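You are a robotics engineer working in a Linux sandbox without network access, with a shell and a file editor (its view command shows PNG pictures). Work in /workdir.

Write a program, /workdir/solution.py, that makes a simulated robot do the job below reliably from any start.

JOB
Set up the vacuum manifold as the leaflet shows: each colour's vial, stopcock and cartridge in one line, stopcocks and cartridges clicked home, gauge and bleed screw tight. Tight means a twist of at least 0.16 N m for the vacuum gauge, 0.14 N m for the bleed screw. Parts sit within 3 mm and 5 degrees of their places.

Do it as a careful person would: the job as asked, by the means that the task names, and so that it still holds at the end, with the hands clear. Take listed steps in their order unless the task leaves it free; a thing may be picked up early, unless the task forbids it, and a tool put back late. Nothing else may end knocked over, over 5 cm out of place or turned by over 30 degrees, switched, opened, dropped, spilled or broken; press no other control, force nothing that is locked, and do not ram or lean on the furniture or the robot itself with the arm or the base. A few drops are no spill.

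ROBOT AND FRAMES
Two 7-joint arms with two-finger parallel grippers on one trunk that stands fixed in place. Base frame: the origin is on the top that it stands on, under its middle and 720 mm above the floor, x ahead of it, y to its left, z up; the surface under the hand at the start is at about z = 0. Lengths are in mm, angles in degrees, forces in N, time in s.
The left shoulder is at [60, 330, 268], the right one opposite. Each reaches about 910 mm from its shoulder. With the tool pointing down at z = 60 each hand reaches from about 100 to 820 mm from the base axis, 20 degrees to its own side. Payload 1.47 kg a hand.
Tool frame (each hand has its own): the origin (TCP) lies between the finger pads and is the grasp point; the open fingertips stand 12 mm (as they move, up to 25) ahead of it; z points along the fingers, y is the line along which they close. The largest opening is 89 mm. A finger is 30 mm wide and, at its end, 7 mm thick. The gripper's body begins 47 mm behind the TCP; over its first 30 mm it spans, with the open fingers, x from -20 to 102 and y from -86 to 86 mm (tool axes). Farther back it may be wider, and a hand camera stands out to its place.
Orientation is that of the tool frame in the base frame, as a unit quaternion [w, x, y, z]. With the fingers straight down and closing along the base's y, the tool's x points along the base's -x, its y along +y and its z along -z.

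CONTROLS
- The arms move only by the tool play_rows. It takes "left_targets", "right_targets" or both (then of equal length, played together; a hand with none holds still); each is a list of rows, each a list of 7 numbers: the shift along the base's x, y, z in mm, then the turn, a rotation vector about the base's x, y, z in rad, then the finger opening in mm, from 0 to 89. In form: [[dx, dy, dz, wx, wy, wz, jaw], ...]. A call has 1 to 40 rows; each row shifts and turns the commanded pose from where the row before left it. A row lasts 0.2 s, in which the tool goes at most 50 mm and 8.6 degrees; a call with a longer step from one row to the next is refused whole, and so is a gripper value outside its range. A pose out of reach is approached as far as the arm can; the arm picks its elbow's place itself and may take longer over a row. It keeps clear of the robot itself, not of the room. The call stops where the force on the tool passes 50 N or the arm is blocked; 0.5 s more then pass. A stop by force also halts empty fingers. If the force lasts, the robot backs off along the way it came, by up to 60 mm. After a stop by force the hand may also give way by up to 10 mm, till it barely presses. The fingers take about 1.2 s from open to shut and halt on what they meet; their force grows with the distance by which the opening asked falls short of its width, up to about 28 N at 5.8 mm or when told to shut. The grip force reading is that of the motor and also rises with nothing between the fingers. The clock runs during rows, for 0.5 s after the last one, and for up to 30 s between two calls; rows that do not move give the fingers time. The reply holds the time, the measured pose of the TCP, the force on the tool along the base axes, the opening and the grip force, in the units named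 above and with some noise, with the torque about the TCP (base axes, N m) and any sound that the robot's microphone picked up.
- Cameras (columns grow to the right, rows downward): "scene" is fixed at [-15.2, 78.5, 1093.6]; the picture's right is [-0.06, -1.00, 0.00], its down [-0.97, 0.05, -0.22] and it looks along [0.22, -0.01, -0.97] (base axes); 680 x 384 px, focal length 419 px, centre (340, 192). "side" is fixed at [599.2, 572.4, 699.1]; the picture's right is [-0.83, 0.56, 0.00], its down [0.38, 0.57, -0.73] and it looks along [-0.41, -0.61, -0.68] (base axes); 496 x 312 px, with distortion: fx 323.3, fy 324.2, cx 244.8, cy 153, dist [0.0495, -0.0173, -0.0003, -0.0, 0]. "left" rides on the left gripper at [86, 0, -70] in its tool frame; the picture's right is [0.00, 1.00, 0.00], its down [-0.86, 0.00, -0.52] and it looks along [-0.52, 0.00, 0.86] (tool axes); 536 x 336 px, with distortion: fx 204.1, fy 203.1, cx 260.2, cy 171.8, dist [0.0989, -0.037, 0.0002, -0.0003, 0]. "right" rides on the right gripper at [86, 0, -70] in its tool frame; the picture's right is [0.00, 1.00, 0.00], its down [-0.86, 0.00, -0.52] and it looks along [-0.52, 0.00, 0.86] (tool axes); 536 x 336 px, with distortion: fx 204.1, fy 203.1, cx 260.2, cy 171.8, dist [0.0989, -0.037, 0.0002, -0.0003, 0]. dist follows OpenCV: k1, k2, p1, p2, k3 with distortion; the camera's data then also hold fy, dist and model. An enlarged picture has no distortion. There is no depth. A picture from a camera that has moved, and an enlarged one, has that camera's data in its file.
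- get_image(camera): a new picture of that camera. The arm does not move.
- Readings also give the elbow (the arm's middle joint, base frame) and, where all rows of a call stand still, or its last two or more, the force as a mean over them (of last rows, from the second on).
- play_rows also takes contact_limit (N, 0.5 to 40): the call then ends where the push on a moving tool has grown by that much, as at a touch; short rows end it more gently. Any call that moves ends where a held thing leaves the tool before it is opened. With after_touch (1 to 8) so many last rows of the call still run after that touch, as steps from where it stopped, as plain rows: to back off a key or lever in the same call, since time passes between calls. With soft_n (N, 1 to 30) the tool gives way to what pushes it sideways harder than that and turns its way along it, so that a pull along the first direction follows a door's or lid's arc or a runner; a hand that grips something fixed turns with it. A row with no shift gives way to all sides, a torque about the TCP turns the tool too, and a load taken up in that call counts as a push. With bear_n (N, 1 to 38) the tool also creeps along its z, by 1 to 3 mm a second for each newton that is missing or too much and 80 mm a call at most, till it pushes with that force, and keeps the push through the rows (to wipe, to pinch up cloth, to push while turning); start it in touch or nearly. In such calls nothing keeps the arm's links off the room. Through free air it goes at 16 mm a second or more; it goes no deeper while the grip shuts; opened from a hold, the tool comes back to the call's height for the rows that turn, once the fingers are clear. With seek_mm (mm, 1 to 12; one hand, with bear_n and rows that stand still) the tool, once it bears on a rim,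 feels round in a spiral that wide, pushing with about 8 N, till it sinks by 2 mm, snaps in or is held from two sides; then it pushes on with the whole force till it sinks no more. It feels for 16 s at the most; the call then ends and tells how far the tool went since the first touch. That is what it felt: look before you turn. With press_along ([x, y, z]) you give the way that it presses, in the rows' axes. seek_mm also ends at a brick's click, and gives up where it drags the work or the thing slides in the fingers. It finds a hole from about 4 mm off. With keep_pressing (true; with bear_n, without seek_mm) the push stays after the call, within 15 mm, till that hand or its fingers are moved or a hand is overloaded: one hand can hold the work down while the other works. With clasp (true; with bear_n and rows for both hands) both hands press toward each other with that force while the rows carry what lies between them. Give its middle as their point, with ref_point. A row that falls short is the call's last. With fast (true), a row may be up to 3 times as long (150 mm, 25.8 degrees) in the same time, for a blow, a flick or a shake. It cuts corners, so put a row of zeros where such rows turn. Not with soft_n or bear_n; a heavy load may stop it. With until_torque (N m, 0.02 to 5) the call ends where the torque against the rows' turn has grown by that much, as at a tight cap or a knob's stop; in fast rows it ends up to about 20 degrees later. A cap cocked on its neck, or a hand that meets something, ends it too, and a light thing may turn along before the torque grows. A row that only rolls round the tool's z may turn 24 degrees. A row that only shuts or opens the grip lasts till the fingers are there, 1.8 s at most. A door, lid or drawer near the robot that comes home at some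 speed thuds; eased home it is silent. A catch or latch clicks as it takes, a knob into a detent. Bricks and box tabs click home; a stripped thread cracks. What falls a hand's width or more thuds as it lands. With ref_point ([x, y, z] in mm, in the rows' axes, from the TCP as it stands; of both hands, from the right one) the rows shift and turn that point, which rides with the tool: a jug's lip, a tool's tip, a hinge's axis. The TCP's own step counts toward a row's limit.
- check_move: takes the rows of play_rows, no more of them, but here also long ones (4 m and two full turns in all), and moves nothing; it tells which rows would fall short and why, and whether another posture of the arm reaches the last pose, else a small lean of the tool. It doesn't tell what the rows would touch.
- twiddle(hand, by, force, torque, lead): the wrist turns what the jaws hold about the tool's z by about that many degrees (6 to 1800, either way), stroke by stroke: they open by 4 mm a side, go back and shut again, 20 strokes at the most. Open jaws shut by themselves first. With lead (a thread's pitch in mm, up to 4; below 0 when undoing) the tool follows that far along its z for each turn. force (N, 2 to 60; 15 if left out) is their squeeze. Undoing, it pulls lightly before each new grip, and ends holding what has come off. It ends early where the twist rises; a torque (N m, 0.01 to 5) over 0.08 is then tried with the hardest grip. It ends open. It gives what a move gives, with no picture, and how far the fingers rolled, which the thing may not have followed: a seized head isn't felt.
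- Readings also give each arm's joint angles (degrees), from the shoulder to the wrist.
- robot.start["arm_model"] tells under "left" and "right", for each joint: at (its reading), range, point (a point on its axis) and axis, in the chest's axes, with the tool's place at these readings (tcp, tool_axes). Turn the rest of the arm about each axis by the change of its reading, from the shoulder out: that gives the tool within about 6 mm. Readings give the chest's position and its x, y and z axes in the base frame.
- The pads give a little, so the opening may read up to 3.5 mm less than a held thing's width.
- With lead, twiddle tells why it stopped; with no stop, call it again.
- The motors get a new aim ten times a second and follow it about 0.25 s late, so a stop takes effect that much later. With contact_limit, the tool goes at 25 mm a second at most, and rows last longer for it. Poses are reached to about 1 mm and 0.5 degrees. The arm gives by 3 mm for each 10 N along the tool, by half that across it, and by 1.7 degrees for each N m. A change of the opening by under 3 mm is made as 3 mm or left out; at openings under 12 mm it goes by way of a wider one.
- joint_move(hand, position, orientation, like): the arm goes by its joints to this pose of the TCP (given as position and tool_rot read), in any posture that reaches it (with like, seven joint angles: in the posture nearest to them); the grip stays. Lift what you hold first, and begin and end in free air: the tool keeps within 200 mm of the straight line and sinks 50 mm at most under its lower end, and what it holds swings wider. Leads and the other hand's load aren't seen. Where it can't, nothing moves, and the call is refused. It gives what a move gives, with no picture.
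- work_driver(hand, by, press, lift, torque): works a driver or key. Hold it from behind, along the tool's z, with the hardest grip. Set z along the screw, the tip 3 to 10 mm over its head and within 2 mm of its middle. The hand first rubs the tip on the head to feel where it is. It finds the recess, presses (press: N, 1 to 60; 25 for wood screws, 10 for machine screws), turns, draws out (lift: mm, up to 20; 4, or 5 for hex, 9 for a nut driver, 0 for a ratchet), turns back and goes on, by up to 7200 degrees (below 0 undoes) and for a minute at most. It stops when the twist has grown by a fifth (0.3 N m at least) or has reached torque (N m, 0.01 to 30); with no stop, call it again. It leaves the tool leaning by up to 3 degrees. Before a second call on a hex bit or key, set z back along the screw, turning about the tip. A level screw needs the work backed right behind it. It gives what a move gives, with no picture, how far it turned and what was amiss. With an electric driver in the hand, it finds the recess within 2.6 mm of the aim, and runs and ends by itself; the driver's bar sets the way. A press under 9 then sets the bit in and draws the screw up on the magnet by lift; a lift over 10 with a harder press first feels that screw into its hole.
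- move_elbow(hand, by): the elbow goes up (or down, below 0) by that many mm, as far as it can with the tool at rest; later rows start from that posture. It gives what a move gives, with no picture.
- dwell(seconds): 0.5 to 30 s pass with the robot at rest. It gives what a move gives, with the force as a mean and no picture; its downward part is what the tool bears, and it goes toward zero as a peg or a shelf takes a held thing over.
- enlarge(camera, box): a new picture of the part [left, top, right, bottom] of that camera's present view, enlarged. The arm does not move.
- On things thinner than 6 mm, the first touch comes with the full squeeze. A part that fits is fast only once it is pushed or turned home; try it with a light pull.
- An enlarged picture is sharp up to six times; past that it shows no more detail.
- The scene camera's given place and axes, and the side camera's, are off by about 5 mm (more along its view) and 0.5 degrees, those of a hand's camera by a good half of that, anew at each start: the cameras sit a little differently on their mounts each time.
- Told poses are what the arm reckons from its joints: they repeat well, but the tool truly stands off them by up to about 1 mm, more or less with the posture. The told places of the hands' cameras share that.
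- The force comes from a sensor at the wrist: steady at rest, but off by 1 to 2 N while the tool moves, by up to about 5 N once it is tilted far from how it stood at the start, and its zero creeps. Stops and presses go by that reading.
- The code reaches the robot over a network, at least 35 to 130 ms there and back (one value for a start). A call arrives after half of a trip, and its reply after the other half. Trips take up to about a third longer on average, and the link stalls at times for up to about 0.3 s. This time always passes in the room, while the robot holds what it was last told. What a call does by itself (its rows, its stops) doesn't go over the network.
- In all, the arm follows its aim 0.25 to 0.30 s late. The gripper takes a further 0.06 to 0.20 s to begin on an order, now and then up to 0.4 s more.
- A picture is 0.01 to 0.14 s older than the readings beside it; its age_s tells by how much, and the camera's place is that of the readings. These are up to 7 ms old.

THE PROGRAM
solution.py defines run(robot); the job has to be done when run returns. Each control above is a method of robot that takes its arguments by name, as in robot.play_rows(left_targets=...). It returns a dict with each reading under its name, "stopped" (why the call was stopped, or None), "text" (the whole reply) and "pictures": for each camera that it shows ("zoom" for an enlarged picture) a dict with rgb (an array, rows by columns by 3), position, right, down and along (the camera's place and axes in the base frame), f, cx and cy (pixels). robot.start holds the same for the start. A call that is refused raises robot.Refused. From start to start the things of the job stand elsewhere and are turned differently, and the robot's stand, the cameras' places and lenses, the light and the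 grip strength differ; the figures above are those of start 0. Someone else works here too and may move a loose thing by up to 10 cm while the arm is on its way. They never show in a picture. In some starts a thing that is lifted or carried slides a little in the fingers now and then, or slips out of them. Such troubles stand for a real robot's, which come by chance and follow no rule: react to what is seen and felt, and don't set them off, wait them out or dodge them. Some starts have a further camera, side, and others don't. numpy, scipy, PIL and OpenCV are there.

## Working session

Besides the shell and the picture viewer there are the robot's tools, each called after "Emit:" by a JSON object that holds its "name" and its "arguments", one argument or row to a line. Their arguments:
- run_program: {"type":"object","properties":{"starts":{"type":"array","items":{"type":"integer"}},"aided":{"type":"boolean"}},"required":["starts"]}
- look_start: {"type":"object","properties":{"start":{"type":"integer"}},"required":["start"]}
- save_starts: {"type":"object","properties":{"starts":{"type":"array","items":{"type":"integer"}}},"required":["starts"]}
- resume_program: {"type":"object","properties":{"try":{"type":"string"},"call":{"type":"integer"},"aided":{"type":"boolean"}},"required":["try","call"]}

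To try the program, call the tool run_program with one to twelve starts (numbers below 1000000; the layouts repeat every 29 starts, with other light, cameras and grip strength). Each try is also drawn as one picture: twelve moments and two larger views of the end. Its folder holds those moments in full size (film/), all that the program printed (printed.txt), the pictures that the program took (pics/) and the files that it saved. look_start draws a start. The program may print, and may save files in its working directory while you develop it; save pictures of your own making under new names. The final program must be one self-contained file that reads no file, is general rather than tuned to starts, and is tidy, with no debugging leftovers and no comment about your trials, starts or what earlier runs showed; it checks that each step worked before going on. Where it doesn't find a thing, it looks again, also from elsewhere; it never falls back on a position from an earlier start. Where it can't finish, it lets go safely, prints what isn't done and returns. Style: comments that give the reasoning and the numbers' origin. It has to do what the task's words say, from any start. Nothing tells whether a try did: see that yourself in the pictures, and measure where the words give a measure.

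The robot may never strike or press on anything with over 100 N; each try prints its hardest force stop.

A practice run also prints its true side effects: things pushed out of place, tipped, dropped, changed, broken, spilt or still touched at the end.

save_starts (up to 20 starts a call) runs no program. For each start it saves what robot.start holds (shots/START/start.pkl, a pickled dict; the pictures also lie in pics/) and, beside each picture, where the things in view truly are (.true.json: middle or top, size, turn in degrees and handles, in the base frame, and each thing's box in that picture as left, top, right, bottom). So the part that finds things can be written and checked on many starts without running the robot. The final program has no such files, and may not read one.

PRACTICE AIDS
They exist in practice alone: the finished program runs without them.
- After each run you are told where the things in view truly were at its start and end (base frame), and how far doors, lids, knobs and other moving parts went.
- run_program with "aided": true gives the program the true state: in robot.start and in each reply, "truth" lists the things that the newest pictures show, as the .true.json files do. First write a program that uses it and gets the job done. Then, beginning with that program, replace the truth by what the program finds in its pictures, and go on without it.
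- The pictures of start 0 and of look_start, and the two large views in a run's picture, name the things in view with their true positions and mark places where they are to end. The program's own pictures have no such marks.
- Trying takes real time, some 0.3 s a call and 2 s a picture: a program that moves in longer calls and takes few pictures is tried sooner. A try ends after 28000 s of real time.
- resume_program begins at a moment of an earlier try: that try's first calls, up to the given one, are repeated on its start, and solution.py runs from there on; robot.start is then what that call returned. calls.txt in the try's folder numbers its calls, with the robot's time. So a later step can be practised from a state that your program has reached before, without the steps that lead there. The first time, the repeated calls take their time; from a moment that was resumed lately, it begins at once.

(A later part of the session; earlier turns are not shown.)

```bash
cd /workdir && cat dev/src/05_scout.py
```

```text
# ---------------------------------------------------------------------------------------------
# Finding things
# ---------------------------------------------------------------------------------------------

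BENCH = ((-60, 700), (-760, 820))       # the part of the bench that the arms can reach, x and y
SURE = 0.5                              # a fit to the wrong patch seldom meets half its edges


def turned_copies(pose, axis, angles, about=(0, 0, 0)):
    """The pose turned by each angle round an axis in the base frame, through a point of its own."""
    pivot = place(pose, about)
    return [frame(pivot) @ frame(axes=turn(axis, a)) @ frame(-pivot) @ pose for a in angles]


class Scout:
    """Keeps the room's things up to date from the hand cameras."""

    def __init__(self, room, arms):
        self.room, self.arms = room, arms
        self.tank = Thing("tank", TANK)
        self.holders = [Thing("fittings holder", FITTINGS_HOLDER), Thing("vial holder", VIAL_HOLDER)]
        self.leaflets = [Thing("leaflet", LEAFLET) for _ in range(2)]
        self.wall = Thing("wall", Shape(Solid((0, 300), (-1500, 1500), (0, 1500))))
        self.lid = Part("lid")
        self.parts = ([Part(kind, c) for kind in ("vial", "stopcock", "cartridge") for c in COLOURS]
                      + [Part("gauge"), Part("bleed")])
        self.home = set()       # the parts that have been set in
        room.things += [self.wall, self.tank, self.lid, *self.holders, *self.leaflets, *self.parts]

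    def loose(self):
        return [p for p in self.parts if p not in self.home and all(p is not a.load for a in self.arms)]

    def seat(self, part, spin):
        """The part's pose when it is home."""
        return self.tank.pose @ frame(part.line + part.seat * Z, turn(Z, spin))

    def screens(self, *but):
        """What is known well enough to count on its hiding what lies behind it."""
        hands = [Thing("hand", hand_shape(a.gap)[0], a.pose) for a in self.arms]
        loads = [Thing("load", a.load.shape, a.pose @ a.grip) for a in self.arms if a.load not in (None, *but)]
        return hands + loads + [t for t in dict.fromkeys((self.tank, self.lid, *self.holders, *self.home))
                                if t.pose is not None and t not in but]

    # -- in pictures

    def find_line(self, thing, views):
        """The tank or the lid, from any two of its coloured places at the right distance."""
        floor = LID_HEIGHT if thing in self.home else 0
        heights = dict.fromkeys(COLOURS, RING_HEIGHT if thing is self.tank else floor + PORT_HEIGHT - 4)
        for part in self.home if thing is self.tank or floor else ():       # these stand on its places
            if part.colour:
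                heights[part.colour] = max(heights[part.colour], part.seat + part.spot)
        found = []
        for view in views:
            spots = [(LINE[c], view.at_height(ray, heights[c]) * (1, 1, 0)) for c in COLOURS for ray in view.patches(c)]
            poses = []
            for (a, p), (b, q) in itertools.combinations(spots, 2):
                if a[0] < b[0] and abs(norm(q - p) / (b[0] - a[0]) - 1) < 0.15:
                    axes = axes_along(Z, q - p)
                    poses.append(frame(((p + q) - axes @ (a + b)) / 2 + floor * Z, axes))
            found += [fit([view], thing.shape, pose, LEVEL, screens=self.screens(thing, self.lid))
                      for pose in poses[:40]]
        score, pose = max(found, key=lambda f: f[0], default=(0, None))
        note('find_line', thing.name, score, pose)  # DEV
        return pose if score > 0.4 else None

    def find_furniture(self, views):
        """The leaflets by their bright lower edges, the fittings holder by its outline."""
        holder, feet, plates = self.holders[0], [], []
        foot = Solid((-1, 1), (-210, 210), (0, 0))
        for view in views:
            for pose in view.outlines(foot, "white", ((380, 800), (-1150, 750)), 4, range(-12, 13, 2), 6,
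                                      lambda normal: normal[0] < 0):
                face = pose @ frame(axes=turn(Z, -90) @ turn(X, LEAFLET_SLOPE))
                along = [shifted(face, face[:3, 0] * k) for k in range(-120, 121, 15)]
                feet.append(fit([view], LEAFLET, along, LEVEL, reaches=(10, 8, 5, 3))[1])
            for pose in view.outlines(holder.shape.solids[0], "dark", BENCH, 4, range(0, 180, 5), 4):
                plates += turned_copies(pose, Z, (0, 90, 180, 270))
        feet = [fit(views, LEAFLET, pose, LEVEL, reaches=(8, 5, 3)) for pose in feet]
        for leaflet in self.leaflets:
            score, pose = max(feet, key=lambda f: f[0], default=(0, None))
            if score > 0.08:
                leaflet.pose = pose
                feet = [f for f in feet if abs(f[1][1, 3] - pose[1, 3]) > 400]
            note('leaflet', score, pose)  # DEV
        # The leaflets are tents, 193 mm deep, that stand against the wall.
        self.wall.pose = frame(X * (min([t.pose[0, 3] for t in self.leaflets if t.pose is not None] + [510]) + 180))
        if plates:
            score, pose = fit(views, holder.shape, plates, LEVEL, reaches=(8, 8, 5, 3, 2))
            holder.pose = pose if score > 0.25 else holder.pose
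            note('holder', score, pose)  # DEV

    def floors(self, view, ray):
        """The heights that a part seen along this ray may rest on; none if the ray ends out of
        reach, on a leaflet, on the wall or on the robot."""
        way = np.linspace(view.eye, view.at_height(ray, 12), 100)
        if min(norm((way[-1] - arm.shoulder)[:2]) for arm in self.arms) > 760:
            return []
        for thing in self.leaflets + self.room.things[:5]:
            if thing.pose is not None and thing.distance(way).min() < -4:
                return []
        tops = [(self.holders[0], 16), (self.holders[1], 25), (self.tank, RING_HEIGHT), (self.lid, 14)]
        heights = [(t, t.pose[2, 3] + top) for t, top in tops if t.pose is not None]
        return [0] + [h for t, h in heights if t.distance(view.at_height(ray, h - 2)) < 0]

    def resting(self, part, spot_at, floors):
        """For each way to rest, the poses to try; spot_at gives the spot's place for its height."""
        for (axes, height), floor in itertools.product(part.rests, floors):
            if floor + height >= 0:
                spot = floor + height + axes[2, 2] * part.spot
                if abs(axes[2, 2]) < 0.9 or part.kind == "stopcock":
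                    yield [frame(spot_at(spot) - part.spot * a[:, 2], a)
                           for a in (turn(Z, yaw) @ axes for yaw in range(0, 360, 30))]
                else:       # seen from above, a patch's middle tells its height only roughly
                    yield [frame([*spot_at(spot + k)[:2], floor + height], axes) for k in (-9, -3, 3, 9)]

    def rays(self, part, view):
        """Rays to whatever might be this part."""
        if part.colour:
            return view.patches(part.colour)
        corners = [view.at_height(view.ray(c), 0)[:2] for c in itertools.product(*zip((0, 0), view.size))]
        area = np.clip(np.array([np.min(corners, 0), np.max(corners, 0)]).T, *np.array(BENCH).T[..., None])
        if np.diff(area).min() < 50:
            return []
        top = part.shape.solids[-1]
        rounds = view.outlines(top, "any", area, 1.25, count=int(np.prod(np.diff(area)) / 5e4) + 4)
        rays = [unit(place(pose, top.middle) - view.eye) for pose in rounds]
        if part.kind == "gauge":    # on its side it shows its brass stem, 20 mm from the drum's middle
            rays += [unit(view.at_height(ray, 20) + turn(Z, yaw) @ X * 20 - view.eye)
                     for ray in view.patches("yellow") for yaw in range(0, 360, 30)
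                     if feature(view.sample(view.pixel(view.at_height(ray, 20) + turn(Z, yaw) @ X * 17)[None, None]),
                                "dark") > feature(np.median(view.rgb[::8, ::8], (0, 1)), "dark") + 3]
        return rays

    def sightings(self, part, views):
        """Where the part may rest, best first: a merit, the pose, and the line of sight to it."""
        found = []
        for k, view in enumerate(views):
            for ray in self.rays(part, view):
                for poses in self.resting(part, lambda height: view.at_height(ray, height), self.floors(view, ray)):
                    score, pose = fit([view], part.shape, poses, LEVEL, reaches=(6, 5, 3, 1.5))
                    found.append((score, pose, k))
        rated = []
        for score, pose, k in found:
            # Only the right way to rest puts the part in the same place in another view too.
            support = max([s for s, other, j in found if j != k and norm(other[:3, 3] - pose[:3, 3]) < 7] + [0])
            spot = place(pose, part.spot * Z)
            rated.append((score + 0.5 * support, pose,
                          spot + np.arange(-60, 200, 3.0)[:, None] * unit(views[k].eye - spot)))
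        best = []
        for sighting in sorted(rated, key=lambda r: -r[0]):
            if len(best) < 8 and all(norm(place(sighting[1] - b[1], part.shape.middle)) > 20 for b in best):
                best.append(sighting)
        return best

    def find_leads(self, parts, views):
        """Give each part the likeliest resting poses that the views suggest, best first.

        A patch in a picture is one thing only, so parts that look alike are sought together, and
        the part with the clearest lead claims its patch first.
        """
        rivals = {p: self.sightings(p, views) for p in self.loose() if p.colour in [q.colour for q in parts]}
        taken = [t for t in (self.tank, self.lid, *self.home) if t.pose is not None]
        while rivals:
            ranked = {part: sorted([(merit - 0.5 * any(self.explains(t, part, way) for t in taken), pose)
                                    for merit, pose, way in seen] + [(0, None)] * 2, key=lambda r: -r[0])
                      for part, seen in rivals.items()}
            part = max(ranked, key=lambda p: 2 * ranked[p][0][0] - ranked[p][1][0])
            part.leads = [pose for merit, pose in ranked[part][:3] if merit > 0.3]
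            taken += [Thing(part.name, part.shape, pose) for pose in part.leads[:1]]
            note('leads', part.name, [(round(float(m), 2), place(p, part.shape.middle).round().tolist()) for m, p in ranked[part][:3] if p is not None])  # DEV
            del rivals[part]

    @staticmethod
    def explains(thing, part, way):
        """Whether this line of sight meets the thing where it might be mistaken for the part."""
        if norm(way - thing.middle).min() > thing.shape.radius + 5:
            return False
        local = place(inverse(thing.pose), way)
        return any(s.distance(local).min() < 3 for s in thing.shape.solids
                   if not part.colour or s.look == part.colour)

    def spots(self, part, views):
        """Where the part's spot may be: where both views' rays meet, or where either sees it rest."""
        if not part.colour:
            return [place(s[1], part.spot * Z) for view in views for s in self.sightings(part, [view])[:2]]
        (a, b), found = views, []
        for u, v in itertools.product(a.patches(part.colour), b.patches(part.colour)):
            (s, t), *_ = np.linalg.lstsq(np.c_[u, -v], b.eye - a.eye, rcond=None)
            spot = (a.eye + s * u + b.eye + t * v) / 2
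            if norm(a.eye + s * u - spot) < 4 and -5 < spot[2] < 200:
                found.append(spot)
        return found

    def locate(self, part, views):
        """The part's pose from two views, however it lies; or None."""
        slants = [turn(Z, yaw) @ turn(X, slope) for slope in range(0, 181, 30)
                  for yaw in range(0, 360, 30 if slope % 180 else 360)]
        rolls = range(0, 360, 60 if part.kind == "stopcock" else 360)
        known = [t for t in (self.tank, self.lid, *self.home) if t.pose is not None]
        screens, found = self.screens(part), []
        for spot in self.spots(part, views):
            poses = [frame(spot - axes[:, 2] * part.spot, axes @ turn(Z, roll))
                     for axes in slants for roll in rolls]
            score, pose = fit(views, part.shape, poses, screens=screens)
            ways = [spot + np.arange(-15, 15, 3.0)[:, None] * unit(v.eye - spot) for v in views]
            twice = any(all(self.explains(t, part, way) for way in ways) for t in known)
            found.append((score - 0.2 * twice, pose))
        score, pose = max(found, key=lambda f: f[0], default=(0, None))
        if pose is None:
            return None
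        # A plain rest, where it agrees, is the more exact: the bench's height is known.
        spot = place(pose, part.spot * Z)
        floors = self.floors(views[0], unit(spot - views[0].eye)) or [0]
        poses = sum(self.resting(part, lambda height: np.r_[spot[:2], height], floors), [])
        rest_score, rest = fit(views, part.shape, poses, LEVEL, screens=screens)
        agrees = angle(rest[:3, 2], pose[:3, 2]) < 12 and norm(place(rest, part.spot * Z) - spot) < 3.5
        note('locate', part.name, score, pose, rest_score, rest)  # DEV
        if agrees or rest_score > score - 0.06:
            score, pose = max(score, rest_score), rest
        elif part.kind == "stopcock":
            # A lever that is out of sight would suit any picture, but it can't be in the bench.
            rolled = [p for p in turned_copies(pose, pose[:3, 2], range(0, 360, 15))
                      if place(p, (11, 0, 16))[2] > 1]
            pose = fit(views, part.shape, rolled or [pose], screens=screens, reaches=(2, 2, 1.2))[1]
        return pose if score > SURE else None

    def track(self, thing, views, stray=LEVEL, least=SURE):
        """Correct a pose that is nearly known; says whether the thing is still there."""
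        poses = [shifted(thing.pose, step) for step in (0 * X, 5 * X, -5 * X, 5 * Y, -5 * Y)]
        score, pose = fit(views, thing.shape, poses, stray, screens=self.screens(thing))
        note('track', thing.name, score, pose, 'moved', norm(place(pose, thing.shape.middle) - thing.middle), error(thing, pose))  # DEV
        if score > least:
            thing.pose = pose
        return score > least

    def calibrate(self, views):
        """Find how each hand camera truly sits, from the tank's rings seen from all round.

        The unknowns are each camera's shift and turn, the tank's place, and for each view a
        small shift of its own for the arm's error. Their spreads are those stated for the robot.
        """
        cameras, tank = [arm.camera for arm in self.arms], self.tank
        spreads = np.r_[np.tile(np.r_[3, 3, 4, np.radians([0.35] * 3)], 2), 30, 30, 1, [0.5] * 3 * len(views)]
        total = np.zeros(len(spreads))
        for reach in (12, 10, 8, 5, 3, 2, 1.2, 1.2):
            normal, pull = np.diag(spreads ** -2.0), -total / spreads ** 2
            for k, view in enumerate(views):
                own = slice(15 + 3 * k, 18 + 3 * k)
                _, points, across, offset, sure, step, _ = find_edges(
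                    view, TANK, shifted(tank.pose, total[own])[None], reach)
                slope, c, axes = np.zeros((len(points), len(spreads))), 6 * cameras.index(view.camera), view.pose[:3, :3]
                slope[:, c:c + 6] = -np.c_[across @ axes, np.cross(points - view.eye, across) @ axes]
                slope[:, 12:15] = np.c_[across[:, :2], np.cross(points - tank.middle, across)[:, 2]]
                slope[:, own] = across
                weight = sure ** 2 / (1 + (offset / (2 * step)) ** 2) ** 2 / (2 * step) ** 2
                normal += slope.T @ (weight[:, None] * slope)
                pull += slope.T @ (weight * offset)
            move = np.linalg.solve(normal, pull)
            total += move
            for camera, m in zip(cameras, move[:12].reshape(2, 6)):
                camera.correction = camera.correction @ frame(m[:3], Rotation.from_rotvec(m[3:]).as_matrix())
            tank.pose = frame(tank.pose[:3, 3] + (*move[12:14], 0), turn(Z, np.degrees(move[14])) @ tank.pose[:3, :3])
        note('calib', total[:3], np.degrees(total[3:6]), total[6:9], np.degrees(total[9:12]), tank.pose, total[15:])  # DEV

    # -- with the arms

    def go_and_see(self, arm, point, wish=lambda tool, sight: 0, through=(), reach=260, slant=25):
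        """Bring the arm's camera to where it sees the point well; says whether it could.

        wish adds a cost for a tool pose and for the line from the point to the camera, which is
        best slant degrees off the upright. The point stays within 32 degrees of the tool's z, where
        the fingers never hide it.
        """
        options, now = [], arm.pose
        for yaw, lean, inward, aside in itertools.product(range(0, 360, 30), (0, 22, -18, -36), (6, 32), (-25, 0, 25)):
            axes = pointing_down(yaw, lean)
            sight = -axes @ unit([-np.tan(np.radians(inward)), np.tan(np.radians(aside)), 1])
            tool = frame(point + reach * sight - axes @ CAMERA_PLACE, axes)
            cost = wish(tool, sight) + abs(lean) / 50 + abs(angle(sight, Z) - slant) / 40
            if cost < np.inf and angle(sight, Z) < slant + 23:
                effort = norm(tool[:3, 3] - now[:3, 3]) / 500 + angle(axes[:, 0], now[:3, 0]) / 150
                options.append((cost + effort, cost, tool, sight))
        usable, outline = [], arm.outline()
        for _, cost, tool, sight in sorted(options, key=lambda o: o[0]):
            way = point + np.arange(20, reach, 10.0)[:, None] * sight
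            sight_gap, points = self.room.distance(way, through).min(), place(tool, outline)
            if sight_gap > 2 and points[:, 2].min() > 110 and self.room.distance(points, (arm.load,)).min() > 18:
                q = arm.posture(tool)
                if q is not None:
                    cost += max(22 - sight_gap, 0) / 6 + arm.strain(q) + 0.4 * np.abs(q - arm.joints).max()
                    usable.append((cost, q, way))
            if len(usable) == 24:
                break
        for _, q, way in sorted(usable, key=lambda u: u[0])[:4]:
            try:
                if arm.other.clearance_from(way) < 70 and not arm.other.load:
                    arm.other.park()
                arm.travel(q)
                return True
            except NoWay:
                continue
        return False

    def overview(self, arm, y, yaw):
        """A wide view from over the leaflet's height; the camera looks across the bench's middle."""
        toward_camera = pointing_down(yaw)[:, 0]
        for draw in (0, 0.3, 0.6):      # nearer to the easy spot in front of the arm, if need be
            spot = (1 - draw) * (np.array([350, y, 435]) + 80 * toward_camera) + draw * (arm.shoulder + (340, 0, 160))
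            q = arm.posture(frame(spot, pointing_down(yaw)))
            if q is not None:
                try:
                    if arm.other.clearance_from(spot[None]) < 250 and not arm.other.load:
                        arm.other.park()
                    arm.travel(q)
                    break
                except NoWay:
                    continue
        return arm.camera.panorama()

    def overviews(self, round_):
        """Two wide views by each free hand. Each round takes them from other places."""
        middle = 0 if self.tank.pose is None else self.tank.pose[1, 3] - 55
        spread, yaws = ((240, (180, 0)), (400, (150, 30)), (120, (230, 310)))[round_ % 3]
        return [self.overview(arm, middle + arm.side * spread, yaw)
                for yaw in yaws for arm in self.arms if not arm.load]

    def survey(self):
        """Find everything and calibrate the cameras; says whether the tank was found."""
        views = []
        for round_ in range(3):
            views += self.overviews(round_)
            self.tank.pose = self.find_line(self.tank, views)
            if self.tank.pose is not None:
                break
        else:
            return False
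        self.find_furniture(views)
        self.lid.pose = self.find_line(self.lid, views)
        close, rings = [], place(self.tank.pose, (0, -6, RING_HEIGHT))
        for arm in self.arms:
            # A camera's offset turns with the hand, so it shows between views of unlike heading.
            headings = [X, -X]
            for _ in range(4):
                def new_heading(tool, sight):
                    steep = abs(sight @ self.tank.pose[:3, 1]) < 0.35      # over the long walls
                    return 2 * (not steep) - min(angle(tool[:3, 0], h) for h in headings) / 15
                if self.go_and_see(arm, rings, new_heading, (self.tank,), 230):
                    close.append(arm.camera.look(rings, 190))
                    headings.append(arm.pose[:3, 0])
        self.calibrate(views + close)
        self.find_furniture(views)
        self.lid.pose = self.find_line(self.lid, views)
        self.take_stock(views)
        return True

    def take_stock(self, views):
        """Put each loose part where the wide views suggest, and the vials' holder under them."""
        self.find_leads(self.loose(), views)
        for part in self.loose():
            part.pose = part.leads[0] if part.leads else None
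        feet = [p.pose[:3, 3] for p in self.loose() if p.kind == "vial" and p.pose is not None and p.pose[2, 2] > 0.9]
        if len(feet) > 1:
            holder, axes = self.holders[1], axes_along(Z, np.linalg.svd(feet - np.mean(feet, 0))[2][0])
            poses = [frame(np.mean(feet, 0) * (1, 1, 0) + k * axes[:, 0], axes) for k in (0, -23, 23)]
            holder.pose = max((fit([v], holder.shape, poses, LEVEL) for v in views), key=lambda f: f[0])[1]
            note('vial holder', holder.pose, poses[0])  # DEV

    def close_views(self, arm, point, through, span=150):
        """Two views of a point, at least 28 degrees apart so that they tell its height."""
        views = []

        def apart(tool, sight):
            return np.inf if any(angle(sight, v.eye - point) < 28 for v in views) else 0

        for _ in range(2):
            for eye in (arm, arm.other):
                if not eye.load and self.go_and_see(eye, point, apart, through):
                    views.append(eye.camera.look(point, span))
                    break
        return views

    def examine(self, part, arm):
        """Find the part exactly: where it was last, then round there, then on the whole bench."""
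        for round_ in range(4):
            guesses = ([part.pose] if part.pose is not None else []) + part.leads
            visited = []
            while guesses and len(visited) < 4:
                part.pose = guesses.pop(0)
                point = part.middle
                if any(norm(point - v) < 25 for v in visited):
                    continue
                visited.append(point)
                views = self.close_views(arm, point, (part,), 260 if part is self.lid else 150)
                if len(views) < 2:
                    continue
                pose = self.find_line(part, views) if part is self.lid else self.locate(part, views)
                if pose is not None:
                    part.pose, part.leads = pose, []
                    self.check_neighbours(part, views)
                    return
                # It may have been moved by a hand's width or have rolled, so look wider from here.
                wide = views[-1].camera.look(point, 420)
                guesses = self.guesses(part, [wide]) + guesses
            part.pose = None
            if round_ < 3:
                part.leads = self.guesses(part, self.overviews(round_))
        raise Setback(f"the {part.name} can't be found")

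    def guesses(self, part, views):
        if part is self.lid:
            return [pose for pose in [self.find_line(part, views)] if pose is not None]
        self.find_leads([part], views)
        return part.leads[:2]

    def check_neighbours(self, part, views):
        """The fingers pass within millimetres of what lies next to the part, so refit that too."""
        for thing in self.loose() + self.holders:
            if thing is part or thing.pose is None or thing.distance(part.middle) > part.shape.radius + 45:
                continue
            if thing in self.holders:
                self.track(thing, views, (3, 3, 0.05, 0.05, 0.05, 1), 0.25)
            elif all(v.shows(thing.middle) for v in views):
                pose = self.locate(thing, views)
                thing.pose = thing.pose if pose is None else pose


    # -- the manifold, and what a hand holds

    def follow(self, arm, point):
        """Correct the manifold's pose from where the arm is; it is loose, and may have been moved."""
        top = self.lid if self.lid in self.home else self.tank
        before = top.pose
        if not self.track(top, [arm.camera.look(point, 170)], least=0.3):
            for round_ in range(4):
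                pose = self.find_line(top, self.overviews(round_ - 1) if round_ else [arm.camera.panorama()])
                if pose is not None:
                    top.pose = pose
                    break
            else:
                raise Setback(f"the {top.name} can't be found")
            before = None
        self.tank.pose = levelled(top.pose, 0)
        for part in self.home:
            part.pose = self.seat(part, part.spins[0])
        if before is None or norm(place(top.pose @ inverse(before), point) - point) > 8:
            raise Setback("the manifold has moved")

    def fit_grip(self, arm, views):
        """Correct the held part's pose in the hand; gives how far its ends were off, or None.

        Between flat pads it can only slide along them and swivel about the line of closing. One
        view tells little along its own line of sight, so that way it is then left as it is.
        """
        part, tool = arm.load, arm.pose
        pose = tool @ arm.grip
        axes = axes_along(views[0].eye - place(pose, part.shape.middle), tool[:3, 1])
        single = len(views) == 1 and part is not self.lid
        stray = (1, 6, 0.2, 10, 1, 1) if single else (1.5, 6, 6, 10, 3, 3)
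        poses = [shifted(p, k * axes[:, 1]) for k in (0, -5, 5)
                 for p in turned_copies(pose, tool[:3, 1], (0, -12, 12, -25, 25), part.stem + part.length * Z)]
        if part.kind == "stopcock" and not single:
            poses += turned_copies(pose, pose[:3, 2], (-40, -25, -12, 12, 25, 40))
        screens = self.screens(part)
        score, found = fit(views, part.shape, pose, stray, axes, screens, (3, 2, 1.2))
        other_score, other = fit(views, part.shape, poses, stray, axes, screens)
        if other_score > score + 0.08:
            score, found = other_score, other
        if len(part.spins) > 1:     # a round part shows no turn about its axis
            found = frame(found[:3, 3], axes_along(found[:3, 2], pose[:3, 0]))
        ends = np.array([(0, 0, 0), (0, 0, part.length)])
        note('fit_grip', part.name, len(views), score, 'tip,top moved', place(inverse(tool) @ found, ends) - place(arm.grip, ends), 'grip', inverse(tool) @ found, error(part, found))  # DEV
        if score < 0.33:
            return None
        arm.grip = inverse(tool) @ found
        return norm(place(found, ends) - place(pose, ends)).max()

    def look_at_load(self, eye, arm):
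        return eye.camera.look(place(arm.pose @ arm.grip, arm.load.shape.middle), 2 * arm.load.shape.radius + 45)

    def check_grip(self, arm):
        """See how the part sits in the hand. If it has slid, the other camera gives the depth."""
        grip, views = arm.grip, [self.look_at_load(arm, arm)]
        moved = self.fit_grip(arm, views)
        if moved is None or (moved > 2 and arm.load is not self.lid):
            point = place(arm.pose @ grip, 6 * Z)

            def from_the_side(tool, sight):
                hidden = hand_shape(arm.gap)[0].distance(
                    place(inverse(arm.pose), point + np.arange(5, 200, 5)[:, None] * sight)).min() < 2
                return np.inf if hidden else 3 * abs(sight @ unit(views[0].eye - point))

            if self.go_and_see(arm.other, point, from_the_side, reach=290, slant=50):
                arm.grip = grip
                moved = self.fit_grip(arm, [self.look_at_load(eye, arm) for eye in (arm, arm.other)])
                arm.other.park()
        if moved is None:
            raise Setback(f"the {arm.load.name} isn't seen in the hand")
```

```bash
cd /workdir && cat dev/src/06_plan.py
```

```text
# ---------------------------------------------------------------------------------------------
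# Choosing grips and poses
# ---------------------------------------------------------------------------------------------

TORQUES = {"gauge": 0.22, "bleed": 0.20}    # N m: those asked for, and 0.06 for the sensor's error
ROOMY = 7                                   # how far each open finger stands off the part
LIFT = 28                                   # takes a part out of the deepest hole, the vials' 20 mm
PITCHES = (0, 6, -6, 12, -12, 20, -20, 30, -30, 42, -42, 55, -55)   # at 55 the hand nears the bench


def cheapest(options, patience=150000):
    """The best of many options, of which only the promising ones are worked out; or None.

    Each option is a generator that yields its costs one by one, the quickly known first; a cost
    below 0 counts as none. It ends by returning its plan, a list of finer options, or nothing if
    it proves impossible.
    """
    order = itertools.count()
    queue = [(0, next(order), option) for option in options]
    while queue and next(order) < patience:
        cost, rank, option = heapq.heappop(queue)
        try:
            heapq.heappush(queue, (cost + max(next(option), 0), rank, option))
        except StopIteration as end:
            if isinstance(end.value, SimpleNamespace):
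                end.value.cost = cost
                return end.value
            for finer in end.value or ():
                heapq.heappush(queue, (cost, next(order), finer))
    return None


def hold(part, axes, tips):
    """What the fingers get with these axes and their tips' middle here, both in the part's frame.

    Gives the grip, the width, how long the line of contact is, and how far the pads' nearest and
    farthest edges lie from the part's top; None if they miss or would meet something wider first.
    Pads that close askew to the axis only have to cover the part's middle.
    """
    skin, askew = (part.skin - tips) @ axes, abs(axes[2, 1]) > 0.05
    for start, end, width in [(part.spot - 1, part.spot + 1, 80)] if askew else part.grips:
        under = (np.abs(skin[:, :2]) < (15.5, width / 2 + 12)).all(1) & (skin[:, 2] < 0.5)
        heights = np.arange(start, end + 0.1, 0.5)
        line = (part.stem + heights[:, None] * Z - tips) @ axes
        inside = np.min([16 - np.abs(line[:, 0]), -line[:, 2], 32 + line[:, 2]], 0)     # the pad's edges
        met = heights[inside > 2]
        if len(met) > 4 and under.any() and np.ptp(skin[under, 1]) < width + 1.5:
            low, high = skin[under, 1].min(), skin[under, 1].max()
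            tool = frame(tips + axes @ (0, (low + high) / 2, -finger_reach(high - low)), axes)
            return SimpleNamespace(
                grip=inverse(tool), width=high - low, depth=part.length - met[0] + 2,
                contact=min(2 * inside.min(), 16 - np.abs(line[:, 0]).max()) if askew else np.ptp(met),
                bare=part.length - part.skin[under, 2].max())
    return None


def top_hold(part, roll, depth):
    return hold(part, pointing_down(roll), part.stem + (part.length - depth) * Z)


class Planner:
    """Works out how to pick a part up, pass it over, set it in or lay it aside."""

    def __init__(self, scout):
        self.scout, self.room, self.arms = scout, scout.room, scout.arms
        self.failures = []      # part, arm and tool pose of each attempt that went wrong
        self.known = {}         # slow answers, which hold till something is moved

    def once(self, key, work):
            self.known[key] = work()

    def postures(self, arm, way):
        """The postures down a way that leads out; ways within about 12 mm share them."""
        key = tuple(np.round(np.r_[way[0][:3, :2].ravel() * 20, way[0][:3, 3] / 12, way[-1][2, 3] / 12]))
        return self.once((arm, key), lambda: arm.postures(way[::-1]))

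    def clearance(self, tool, points, part):
        return self.room.distance(place(tool, points), (part,), 20).min()

    def way_out(self, tool, points, part, step):
        """Poses from the tool's out to free air, by this step and then up; and their clearance."""
        way = [tool, shifted(tool, step)]
        gaps = [self.clearance(shifted(tool, step * k), points, part)
                for k in np.linspace(0, 1, int(norm(step) / 14) + 2)]
        for rise in range(18, 150, 18):
            if gaps[-1] > 14 or min(gaps) < 0 or (rise > 75 and gaps[-1] > 8):
                break
            way.append(shifted(way[1], rise * Z))
            gaps.append(self.clearance(way[-1], points, part))
        return way[:2] + way[-1:], min(gaps)

    def distrust(self, part, arm, tool):
        """A cost for trying again what has gone wrong before."""
        return sum(1.5 for p, a, t in self.failures if p is part and a is arm
                   and norm(t[:3, 3] - tool[:3, 3]) < 40 and angle(t[:3, :3].T, tool[:3, :3].T).max() < 20)

    @staticmethod
    def slant_limit(part):
        """A screw is turned about the tool's axis. Other parts may be held somewhat aslant."""
        return 5 if part.kind in TORQUES else 31

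    def seating(self, arm, part, grip, width):
        """How the arm sets the part in with this grip, or None."""
        if angle(grip[:3, 2], -Z) > self.slant_limit(part):
            return None
        points = hand_shape(width + 2 * ROOMY)[1]
        rise = max(part.seat + part.mouth, 92) - part.seat + 20       # over its hole and the tank's rim
        # Round parts get their turn from the hand: count it from the line along which that closes.
        start = np.degrees(np.arctan2(grip[1, 0], grip[1, 1])) if len(part.spins) > 1 else 0

        def option(spin):
            tool = self.scout.seat(part, spin) @ inverse(grip)
            # Best with the fingers closing along the tank or across it, as they then have most room.
            yield abs((self.scout.tank.pose[:3, :3].T @ tool[:3, 1])[:2].prod()) + self.distrust(part, arm, tool)
            way, gap = self.way_out(tool, points, part, rise * Z)
            if gap < 1.5:
                return None
            yield 0.4 * (6 - gap)
            q = self.postures(arm, way)
            if q is None:
                return None
            yield arm.strain(q[-1]) - 0.3
            return SimpleNamespace(spin=spin, way=way, posture=q[0])

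        return cheapest(option(start + spin) for spin in part.spins)

    def meeting(self, giver, part, grip, width):
        """Where and how the other hand takes the part over by its top, or None."""
        taker, (giver_shape, giver_points) = giver.other, hand_shape(width + 2 * ROOMY)

        def option(roll, depth):
            yield 0.15 * (part.head - depth)
            held = self.once((part, roll, depth), lambda: top_hold(part, roll, depth))
            # Pads that close along the stopcock's lever turn it square to them.
            yield 1.5 * (part.kind == "stopcock" and held.width < 16)
            relative, (shape, points) = grip @ inverse(held.grip), hand_shape(held.width + 2 * ROOMY)
            # The cameras see the part best, and are least in the way, from opposite sides.
            yield 0.4 * (1 - relative[2, 0])
            if min(giver_shape.distance(place(relative, points)).min(),
                   shape.distance(place(inverse(relative), giver_points)).min()) < 1.8:
                return None
            seating = self.once((taker, part, roll * (len(part.spins) == 1)),
                                lambda: self.seating(taker, part, held.grip, held.width))
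            if seating is None:
                return None
            yield 0.5 * (seating.cost - 0.5)
            return list(self.venues(giver, part, grip, giver_points, held, relative))

        rolls = range(0, 360, 90 if part.kind == "stopcock" else 30)
        return cheapest((option(roll, depth) for roll in rolls for depth in range(part.head, 5, -2)), 25000)

    def venues(self, giver, part, grip, points, held, relative):
        """Options for the two hands to meet: in a V, each from its own side, low over the bench."""
        taker, taking = giver.other, hand_shape(held.width + 2 * ROOMY)[1]
        # The V in the giver's frame: z is its middle, and x leads from the giver to the taker.
        vee = frame(place(grip, part.shape.middle), axes_along(-Z - relative[:3, 2] + 1e-3 * X, Z - relative[:3, 2]))

        def by_spot(spot):
            # What slips out should fall on the bench, and not far.
            over_tank = self.scout.tank.distance(np.array([*spot[:2], 50])) < 50
            yield abs(spot[0] - 330) / 200 + abs(spot[1]) / 400 + (spot[2] - 170) / 200 + 0.6 * over_tank
            return [by_turns(spot, *turns) for turns in itertools.product((0, 30, -30), (0, 30, -30), (0, 20, -20))
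                    if np.count_nonzero(turns) < 3]

        def by_turns(spot, lean, yaw, tip):
            yield (abs(lean) + abs(yaw) + 1.5 * abs(tip)) / 60
            tool = frame(spot, turn(Z, yaw - 90 * giver.side) @ turn(X, lean) @ turn(Y, tip)) @ inverse(vee)
            goal = tool @ relative
            before, after = goal @ frame(-110 * Z), tool @ frame(-80 * Z)
            for pose, hand in ((tool, points), (goal, taking), (before, taking), (after, points)):
                if self.clearance(pose, hand[::3], part) < 20 or place(pose, hand)[:, 2].min() < 60:
                    return None
            yield self.distrust(part, giver, tool)
            ours = self.postures(giver, [after, tool])
            theirs = ours and taker.postures([before, goal], ours[0])
            if not theirs:
                return None
            yield 0.5 * (giver.strain(ours[0]) + taker.strain(theirs[1]) - 2)
            return SimpleNamespace(held=held, postures=(ours[0], theirs[0]), tool=tool)

        return map(by_spot, itertools.product((330, 400, 260), range(-200, 201, 100), (170, 240, 320)))

    def picking(self, part, aside=False):
        """The best way to pick the part up where it lies, with what has to follow; or None."""
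        pose, axis = part.pose, part.pose[:3, 2]
        standing, floor = abs(axis[2]) > 0.95, max(place(pose, part.skin)[:, 2].min(), 0)
        plain = top_hold(part, 90, part.head)
        setters = [] if aside else [arm for arm in self.arms if part.kind in ("stopcock", "lid")
                                    or self.seating(arm, part, plain.grip, plain.width)]

        def by_direction(key, closing):
            if abs(closing[2]) > 0.44:      # beyond 26 degrees the lower finger can't get round the part
                return None
            ahead = turn(closing, key[1]) @ unit(closing * closing[2] - Z)
            yield (angle(ahead, -Z) / 28) ** 2 + 3 * abs(closing[2])
            axes, slant = np.stack([np.cross(closing, ahead), closing, ahead], 1), angle(ahead, -axis)
            along = abs(closing @ axis)
            # A part that is held askew may twist in the fingers, the more so the less square it is.
            uses = [("lay aside", 8 + 4 * along * np.sqrt(1.001 - along ** 2), self.arms)]
            if along < 0.05 and slant < self.slant_limit(part):
                uses.append(("set in", slant / 20, setters))
            if along < 0.05 and slant > 60:
                uses.append(("pass", 1.5, [arm.other for arm in setters]))
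            return [by_use(key, axes, margin, *use) for use in uses if use[2] for margin in (ROOMY, 3.5)]

        def by_use(key, axes, margin, use, cost, arms):
            yield cost + 0.2 * (ROOMY - margin)
            # The pads' middle is tried along the axis or, where they close askew, across the part.
            if abs(axes[:, 1] @ axis) < 0.05:
                width, span = part.grips[-1][2], part.length / 2 + 14
                anchors = place(pose, part.stem + (part.length / 2 + np.arange(-1, 1, 0.05)[:, None] * span) * Z)
            else:
                width = part.length
                anchors = place(pose, part.spot * Z) + np.arange(-14, 15, 2)[:, None] * unit(np.cross(axes[:, 1], Z))
            # The pads reach up to 10 mm past the axis, and stay 1.2 mm over what the part rests on.
            sag = 15 * abs(axes[2, 0]) + (width / 2 + margin + 7) * abs(axes[2, 1])
            past = np.minimum((anchors[:, 2:] - floor - 1.2 - sag) / -axes[2, 2], 10)
            return [by_place((*key, k), axes, margin, use, arms, tips)
                    for k, tips in enumerate(anchors + past * axes[:, 2])]

        def by_place(key, axes, margin, use, arms, tips):
            held = hold(part, pose[:3, :3].T @ axes, place(inverse(pose), tips))
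            if held is None or (use == "pass" and held.bare < 8):
                return None
            yield 0.15 * (10 - held.contact)
            if use == "set in" or standing and axis[2] > 0:
                yield 0.1 * abs(held.depth - part.head)
            else:       # near its middle, and with room over its top for the other hand
                yield 0.02 * abs(part.length - held.bare - held.depth)
                yield 0.15 * (part.head + 3 - held.bare) * (use == "pass")
            tool, opening = pose @ inverse(held.grip), min(held.width + 2 * margin, 88)
            hand, points = hand_shape(opening)
            if self.clearance(tool, points, part) < 0.8 or hand.distance(place(held.grip, part.skin[::3])).min() < 1:
                return None
            way, gap = self.way_out(tool, points, part, -65 * axes[:, 2])
            gap = min(gap, self.clearance(shifted(tool, LIFT * Z), points, part))
            if gap < 0.8:
                return None
            yield 0.4 * (6 - gap) + 1.0 * (gap < 2)
            sight = np.linspace(part.middle, place(way[1], CAMERA_PLACE), 20)[2:]
            yield 0.6 * (self.room.distance(sight, (part,)).min() < 3)
            plan = dict(use=use, grip=held.grip, width=held.width, opening=opening, way=way)
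            return [by_arm(key, SimpleNamespace(arm=arm, **plan)) for arm in arms]

        def by_arm(key, plan):
            arm = plan.arm
            yield self.distrust(part, arm, plan.way[0]) + (arm.side * pose[1, 3] < 0) * min(abs(pose[1, 3]) / 500, 0.2)
            q = self.postures(arm, plan.way)
            if q is None:
                return None
            plan.posture = q[0]
            yield arm.strain(q[-1]) - 0.5
            if plan.use != "lay aside":
                work = self.seating if plan.use == "set in" else self.meeting
                alike = key[1:] if standing and len(part.spins) > 1 else key     # round parts have no heading
                sequel = self.once((arm, part, plan.use, alike), lambda: work(arm, part, plan.grip, plan.width))
                if sequel is None:
                    return None
                yield 0.5 * (sequel.cost - 2)
            return plan

        if standing:
            rolls = {"lid": (90, 270), "stopcock": range(0, 360, 90)}.get(part.kind, range(0, 360, 15))
            closings = [turn(axis, roll) @ pose[:3, 0] for roll in rolls]
        else:
            # Across the axis. Where a wall leaves no room for that: end to end or, if stubby, any way.
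            across = unit(np.cross(axis, Z))
            closings = [turn(axis, roll) @ across for roll in range(0, 360, 9)] + [axis, -axis]
            closings += [turn(Z, yaw) @ across for yaw in range(0, 360, 15) if yaw % 90 and part.length < 40]
        return cheapest(by_direction((k, pitch), closing) for k, closing in enumerate(closings) for pitch in PITCHES)

    def staging(self, arm):
        """Where the arm can lay its load down: on a clear patch that both hands reach. Or None."""
        part, points = arm.load, hand_shape(min(arm.gap + 2 * ROOMY, 89))[1]
        skin = place(arm.grip, part.skin[::3])
        # Lean the tool so that the part comes as near to a rest as it can.
        lean = min(range(-55, 56), key=lambda k: abs(k) / 20 + min(
            abs(angle(pointing_down(0, k) @ arm.grip[:3, 2], Z) - angle(axes[:, 2], Z))
            for axes, height in part.rests if height >= 0))

        def by_spot(spot):
            yield norm(spot - (320, 0, 0)) / 250 + (110 - self.room.distance(spot[None], (part,), 110)[0]) / 25
            return [by_yaw(spot, yaw) for yaw in range(0, 360, 45)]

        def by_yaw(spot, yaw):
            axes = pointing_down(yaw, lean)
            lowest = min((skin @ axes[2]).min(), (points @ axes[2]).min() - 1)
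            tool = frame((spot - axes @ skin.mean(0)) * (1, 1, 0) - lowest * Z, axes)
            way, gap = self.way_out(tool, np.r_[points, skin], part, 60 * Z)
            if gap < 6:
                return None
            yield 0.1 * (20 - gap) + self.distrust(part, arm, tool)
            q = self.postures(arm, way)
            if q is None:
                return None
            yield arm.strain(q[-1]) - 0.5 + 0.1 * np.abs(q[0] - arm.joints).max()
            return SimpleNamespace(way=way, posture=q[0])

        spots = np.array(list(itertools.product(range(160, 521, 30), range(-300, 301, 30), [8])), float)
        return cheapest(map(by_spot, spots))
```

```bash
cd /workdir && cat dev/src/07_job.py dev/src/09_dev.py; cat dev/build.py
```

```text
# ---------------------------------------------------------------------------------------------
# The job
# ---------------------------------------------------------------------------------------------

LIGHT_PUSH = 5      # well over the force sensor's error
FIRM_PUSH = 22      # the push fits click home at 10 to 15 N
PITCH = 1.5         # of both threads, which take about three turns


class Job:
    def __init__(self, robot):
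        room, readings = Room(), dict(robot.start)
        self.arms = left, right = [Arm(robot, name, room, readings) for name in ("left", "right")]
        left.other, right.other = right, left
        self.room, self.scout = room, Scout(room, self.arms)
        self.planner = Planner(self.scout)
        self.attempt = None     # the part, arm and tool pose now being tried
        self.misses = 0         # how often the present grip has let its part down

    def holder(self, part):
        return next((arm for arm in self.arms if arm.load is part), None)

    # -- single stages

    def pick(self, part, aside=False):
        scout = self.scout
        before = part.pose
        side = 0 if before is None else before[1, 3]
        scout.examine(part, min(self.arms, key=lambda arm: -arm.side * side))
        self.planner.known.clear()
        plan = self.planner.picking(part, aside)
        if plan is None:
            return self.make_room(part, aside)
        note('PICK', part.name, plan.arm.name, plan.use, 'cost', plan.cost, 'tool', plan.way[0], 'w', plan.width, plan.opening, 'grip', plan.grip, error(part, part.pose))  # DEV
        arm, pose = plan.arm, part.pose
        self.attempt = part, arm, plan.way[0]
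        arm.set_fingers(plan.opening)
        arm.approach(plan)
        # A last look, with this arm's own error in it, also shows if the part was moved meanwhile.
        round_ = abs(pose[2, 2]) > 0.95 and len(part.spins) > 1
        seen = scout.track(part, [arm.camera.look(part.middle, 2 * part.shape.radius + 60)],
                           (5, 5, 0.05, 0.05, 0.05, 0.05 if round_ else 8), 0.4)
        tool = part.pose @ inverse(plan.grip)
        # Where something spoils the view from here, it must do that the part has twice been found there.
        stayed = before is not None and norm(before[:3, 3] - pose[:3, 3]) < 2 and self.planner.distrust(*self.attempt)
        if norm(tool[:3, 3] - plan.way[0][:3, 3]) > 3.5 or not (seen or stayed):
            raise Setback(f"the {part.name} isn't where it was")
        arm.glide(tool @ frame(-55 * Z))
        short = arm.feel(tool)
        if short > 3:
            raise Setback(f"the fingers met something on their way to the {part.name}")
        arm.set_fingers(0)
        # The pads give a little, and a part that was met askew may turn square to them.
        if not (abs(arm.gap + 1 - plan.width) < 3 or (plan.use == "lay aside" and arm.gap > 9)):
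            arm.set_fingers(plan.opening)
            raise Setback(f"the fingers didn't get the {part.name} right")
        arm.load, arm.grip, part.pose = part, inverse(arm.pose) @ part.pose, None
        arm.grip[1, 3] = plan.grip[1, 3]
        self.misses = 2 * (plan.use == "lay aside")
        arm.withdraw()

    def make_room(self, part, aside):
        """No grip fits: lay the nearest loose neighbour aside."""
        near = [p for p in self.scout.loose() if p is not part and p.pose is not None
                and p.distance(part.middle) < part.shape.radius + 50]
        if aside or not near:
            raise Setback(f"the fingers have no room at the {part.name}")
        self.pick(min(near, key=lambda p: p.distance(part.middle)), aside=True)

    def lay_aside(self, arm):
        part, plan = arm.load, self.planner.staging(arm)
        if plan is None:
            raise Setback(f"there is no room to lay the {part.name} down")
        note('ASIDE', part.name, arm.name, plan.way[0])  # DEV
        self.attempt = part, arm, plan.way[0]
        arm.approach(plan)
        unloaded = arm.read("ft_force")
        arm.feel(shifted(plan.way[0], -4 * Z), 3)
        arm.ease(unloaded)
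        self.let_go(arm, arm.pose @ arm.grip)

    def let_go(self, arm, pose):
        arm.load.pose, arm.load = pose, None
        arm.set_fingers(arm.gap + 2 * ROOMY)
        arm.withdraw()

    def pass_over(self, giver, plan):
        scout, part, taker, held = self.scout, giver.load, giver.other, plan.held
        note('PASS', part.name, giver.name, plan.tool, 'cost', plan.cost, 'grip', held.grip)  # DEV
        self.attempt = part, giver, plan.tool
        taker.set_fingers(held.width + 2 * ROOMY)
        giver.travel(plan.postures[0])
        taker.travel(plan.postures[1])
        start, views = taker.pose, [scout.look_at_load(giver, giver)]
        try:
            for ahead in (25, 0):
                views.append(scout.look_at_load(taker, giver))
                if scout.fit_grip(giver, views) is None:
                    raise Setback(f"the {part.name} isn't seen in the hand")
                goal = giver.pose @ giver.grip @ inverse(held.grip)
                # If the part sits deeper in the giver's fingers than was meant, take less of it.
                for back in range(part.head - 4):
                    points = place(goal @ frame(-back * Z), taker.outline())
                    if hand_shape(giver.gap)[0].distance(place(inverse(giver.pose), points)).min() > 1.8:
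                        break
                if held.depth - back < 5 or not taker.reaches(goal @ frame(-(back + ahead) * Z)):
                    raise Setback(f"the other hand can't get at the {part.name}")
                taker.glide(goal @ frame(-(back + 25) * Z))
            if taker.feel(goal @ frame(-back * Z)) > 2.5:
                raise Setback(f"the hands met before the {part.name} was reached")
            grip = inverse(taker.pose) @ giver.pose @ giver.grip
            taker.set_fingers(0)
            if abs(taker.gap + 1 - held.width) > 3:
                raise Setback(f"the other hand didn't get the {part.name} right")
        except Setback:
            taker.set_fingers(held.width + 2 * ROOMY)
            taker.glide(start)
            raise
        # The pads centre the part and set it square to them.
        taker.load, taker.grip = part, frame(grip[:3, 3], axes_along(grip[:3, 2] * (1, 0, 1), held.grip[:3, 0]))
        taker.grip[1, 3], giver.load, self.misses = held.grip[1, 3], None, 0
        giver.set_fingers(giver.gap + 2 * ROOMY)
        giver.glide(giver.pose @ frame(-80 * Z))
        giver.park()

    def set_in(self, arm, plan):
        scout, part = self.scout, arm.load
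        note('SET', part.name, arm.name, plan.way[0], 'cost', plan.cost)  # DEV
        self.attempt = part, arm, plan.way[0]
        arm.approach(plan)
        if part is scout.lid:       # held over the tank, it would hide the rings
            arm.glide(shifted(arm.pose, 10 * Z - 70 * scout.tank.pose[:3, 1]))
        scout.follow(arm, place(scout.seat(part, 0), part.mouth * Z if part is not scout.lid else -45 * Z))
        scout.check_grip(arm)
        seat = scout.seat(part, plan.spin)
        tool = seat @ inverse(arm.grip)
        if angle(tool[:3, 2], plan.way[0][:3, 2]) > 5 or norm(tool[:3, 3] - plan.way[0][:3, 3]) > 12:
            raise Setback(f"the {part.name} has slid in the fingers")

        def tip():
            return (arm.pose @ arm.grip)[:3, 3] - seat[:3, 3]

        arm.glide(shifted(tool, plan.way[1][:3, 3] - plan.way[0][:3, 3]))
        unloaded = arm.read("ft_force")
        if arm.feel(shifted(tool, (part.mouth + 4) * Z)) > 3:
            raise Setback(f"something is in the way of the {part.name}")
        arm.nudge(-tip() * (1, 1, 0))
        heard = arm.press(LIGHT_PUSH, 1.8 + part.slips / 12, soft_n=2)
        note('  light', tip())  # DEV
        if tip()[2] > part.mouth - part.slips / 2:      # on the hole's rim
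            heard += arm.press(9, 1, seek_mm=4)
            note('  seek', tip())  # DEV
        if part.kind in ("stopcock", "cartridge"):
            for _ in range(2):
                if "snap" not in heard:
                    heard += arm.press(FIRM_PUSH, 2, soft_n=2)
                    note('  firm', tip())  # DEV
            done = "snap" in heard and tip()[2] < 3.5
        else:
            done = tip()[2] < part.mouth - part.slips / 2
        arm.ease(unloaded)
        if not done:
            raise Setback(f"the {part.name} didn't go in")
        if part.kind in TORQUES:
            self.tighten(arm, seat)
        else:
            self.let_go(arm, seat)
        scout.home.add(part)
        self.confirm(arm, part)

    def tighten(self, arm, seat):
        """Twiddling lets go between strokes; from the first one on, the thread holds the screw."""
        part, rolled = arm.load, 0
        part.pose, arm.load = seat, None
        for _ in range(4):
            reply = arm.call("twiddle", hand=arm.name, by=720, force=15, torque=TORQUES[part.kind], lead=PITCH)
            arm.opening = arm.gap
            if "rose to the torque" in reply["text"]:
                return arm.withdraw()
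        raise Setback(f"the {part.name} doesn't come tight")

    def confirm(self, arm, part):
        """See that the part stands in its place. One that has clicked or come tight is left alone."""
        scout, seat = self.scout, part.pose
        view = arm.camera.look(part.middle, 2 * part.shape.radius + 60)
        seen = scout.track(part, [view], (3, 3, 0.05, 0.05, 0.05, 1 if part is scout.lid else 5), 0.35)
        off = norm(part.middle - place(seat, part.shape.middle))
        note('CONFIRM', part.name, seen, off)  # DEV
        if not (seen and off < 3) and part.kind in ("vial", "lid"):
            scout.home.remove(part)
            raise Setback(f"the {part.name} doesn't sit right")
        part.pose = seat

    # -- the whole

    def advance(self, part):
        """Bring the part one stage nearer to its place."""
        planner = self.planner
        planner.known.clear()
        arm = next((arm for arm in self.arms if arm.load), None)
        if arm is None:
            return self.pick(part)
        if arm.load is part and self.misses < 2:
            seating = planner.seating(arm, part, arm.grip, arm.gap)
            if seating:
                return self.set_in(arm, seating)
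            meeting = angle(arm.grip[:3, 2], -Z) > 55 and planner.meeting(arm, part, arm.grip, arm.gap)
            if meeting:
                return self.pass_over(arm, meeting)
        self.lay_aside(arm)

    def recover(self):
        """After a setback: see whether the load is still there, and get into free air."""
        if self.attempt:
            self.planner.failures.append(self.attempt)
        self.misses += 1
        for arm in self.arms:
            if arm.load:
                arm.set_fingers(0)
                if arm.gap < 5:     # it has slipped out: start to look for it under the hand
                    note('DROPPED', arm.load.name, arm.pose)  # DEV
                    arm.load.pose, arm.load = levelled(arm.pose @ arm.grip, 0), None
                    arm.call("dwell", seconds=2)
            try:
                arm.withdraw()
            except Setback as setback:
                print(setback)

    def do_step(self, parts):
        """Set these parts in, those with most room first; says whether all are home."""
        scout, stages = self.scout, dict.fromkeys(parts, 0)

        def crowding(part):
            return 0 if part.pose is None else -self.room.distance(part.middle[None], (part, *scout.holders), 150)[0]

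        while True:
            # A part takes three stages, or five if it is laid aside first. The rest is for setbacks.
            waiting = [p for p in parts if p not in scout.home and stages[p] < 24]
            if not waiting:
                return scout.home.issuperset(parts)
            part = min(waiting, key=lambda p: (not self.holder(p), stages[p] // 6, crowding(p)))
            stages[part] += 1
            self.attempt = None
            try:
                self.advance(part)
            except Setback as setback:
                print(setback)
                note('SETBACK', setback)  # DEV
                stages[part] += 1
                self.recover()

    def clear_away(self):
        for arm in self.arms:
            try:
                if arm.load:
                    self.planner.known.clear()
                    self.lay_aside(arm)
                arm.withdraw()
                arm.park()
            except Setback as setback:
                print(setback)

    def work(self):
        scout = self.scout
        if scout.survey():
            save_state(self.room, self.arms)  # DEV
            for kinds in (("vial",), ("lid",), ("gauge", "bleed"), ("stopcock",), ("cartridge",)):
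                if not self.do_step([p for p in scout.parts + [scout.lid] if p.kind in kinds]):
                    break
        self.clear_away()
        missing = [p.name for p in scout.parts + [scout.lid] if p not in scout.home]
        print("Not set in: " + ", ".join(missing) if missing else "The manifold is set up.")


def run(robot):
    Job(robot).work()
# DEV<
LOGFILE = None
def note(*a):
    global LOGFILE
    if LOGFILE is None: LOGFILE = open('log.txt', 'w')
    def f(x):
        if isinstance(x, np.ndarray):
            if x.shape == (4, 4): return '[%s z%s x%s]' % (np.round(x[:3, 3], 1).tolist(), np.round(x[:3, 2], 3).tolist(), np.round(x[:3, 0], 2).tolist())
            return np.round(x, 2).tolist()
        return round(float(x), 2) if isinstance(x, (float, np.floating)) else x
    print(*[f(x) for x in a], file=LOGFILE, flush=True)
def trace(arm, control, arguments, reply):
    extra = [l for l in reply['text'].split('\n') if not l.startswith(('left_', 'right_', 'chest', 'time', 'truth', 'left joints', 'right joints'))]
    if control == 'check_move':
        if 'short' in reply['text']: note('   .', arm.name, control, extra)
        return
    opts = {k: v for k, v in arguments.items() if not k.endswith('targets') and k not in ('hand', 'position', 'orientation', 'like')}
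    if 'like' in arguments: opts['dq'] = round(float(np.abs(arm.read('joint angles') - arguments['like']).max()), 1)
    note('   .', '%.1f' % reply.get('time', 0), arm.name[0], control[:5], opts or '', arm.read('position'), 'F', arm.read('ft_force'), 'gap', arm.gap, [e[:150] for e in extra] or '')
TRUTH = {}
NPIC = [0]
def keep_truth(reply):
    NPIC[0] += 1
    TRUTH.clear(); TRUTH.update({t['name'].replace('collection ', ''): t for t in reply.get('truth') or []})
def error(thing, pose):
    t = TRUTH.get('manifold tank' if thing.name == 'tank' else thing.name)
    if t is None or pose is None: return 'pic %d' % NPIC[0]
    return 'pic %d err %s tilt %.0f/%s yaw %s' % (NPIC[0], np.round(place(pose, thing.shape.middle) - t['centre'], 1).tolist(), angle(pose[:3, 2], Z), t['tilt'], t['yaw'])
def save_state(room, arms):
    import pickle
    pickle.dump([t.pose for t in room.things], open('state.pkl', 'wb'))
    pickle.dump({a.name: (a.camera.correction, a.camera.gains) for a in arms}, open('cams.pkl', 'wb'))
# DEV>
"""build.py [final] [extra files...] -> /workdir/solution.py"""
import sys,glob,re
def source(final=False,extra=(),upto=None):
    out=[]
    for f in sorted(glob.glob('/workdir/dev/src/*.py'))+list(extra):
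        if upto and f.split('/')[-1][:2].isdigit() and int(f.split('/')[-1][:2])>upto: continue
        out.append(open(f).read())
    s=''.join(out)
    if final:
        s=re.sub(r'(?ms)^[ ]*# DEV<.*?# DEV>\n','',s)
        s=re.sub(r'(?m)^.*# DEV$\n','',s)
        s=re.sub(r'\n{4,}','\n\n\n',s).rstrip()+'\n'
    return s
def load(upto=None):
    import types
    src=source(upto=upto); open('/tmp/sol_dev.py','w').write(src)
    m=types.ModuleType('sol'); exec(compile(src,'/tmp/sol_dev.py','exec'),m.__dict__); return m
if __name__=='__main__':
    a=sys.argv[1:]; final='final' in a
    open('/workdir/solution.py','w').write(source(final,[x for x in a if x!='final']))
```

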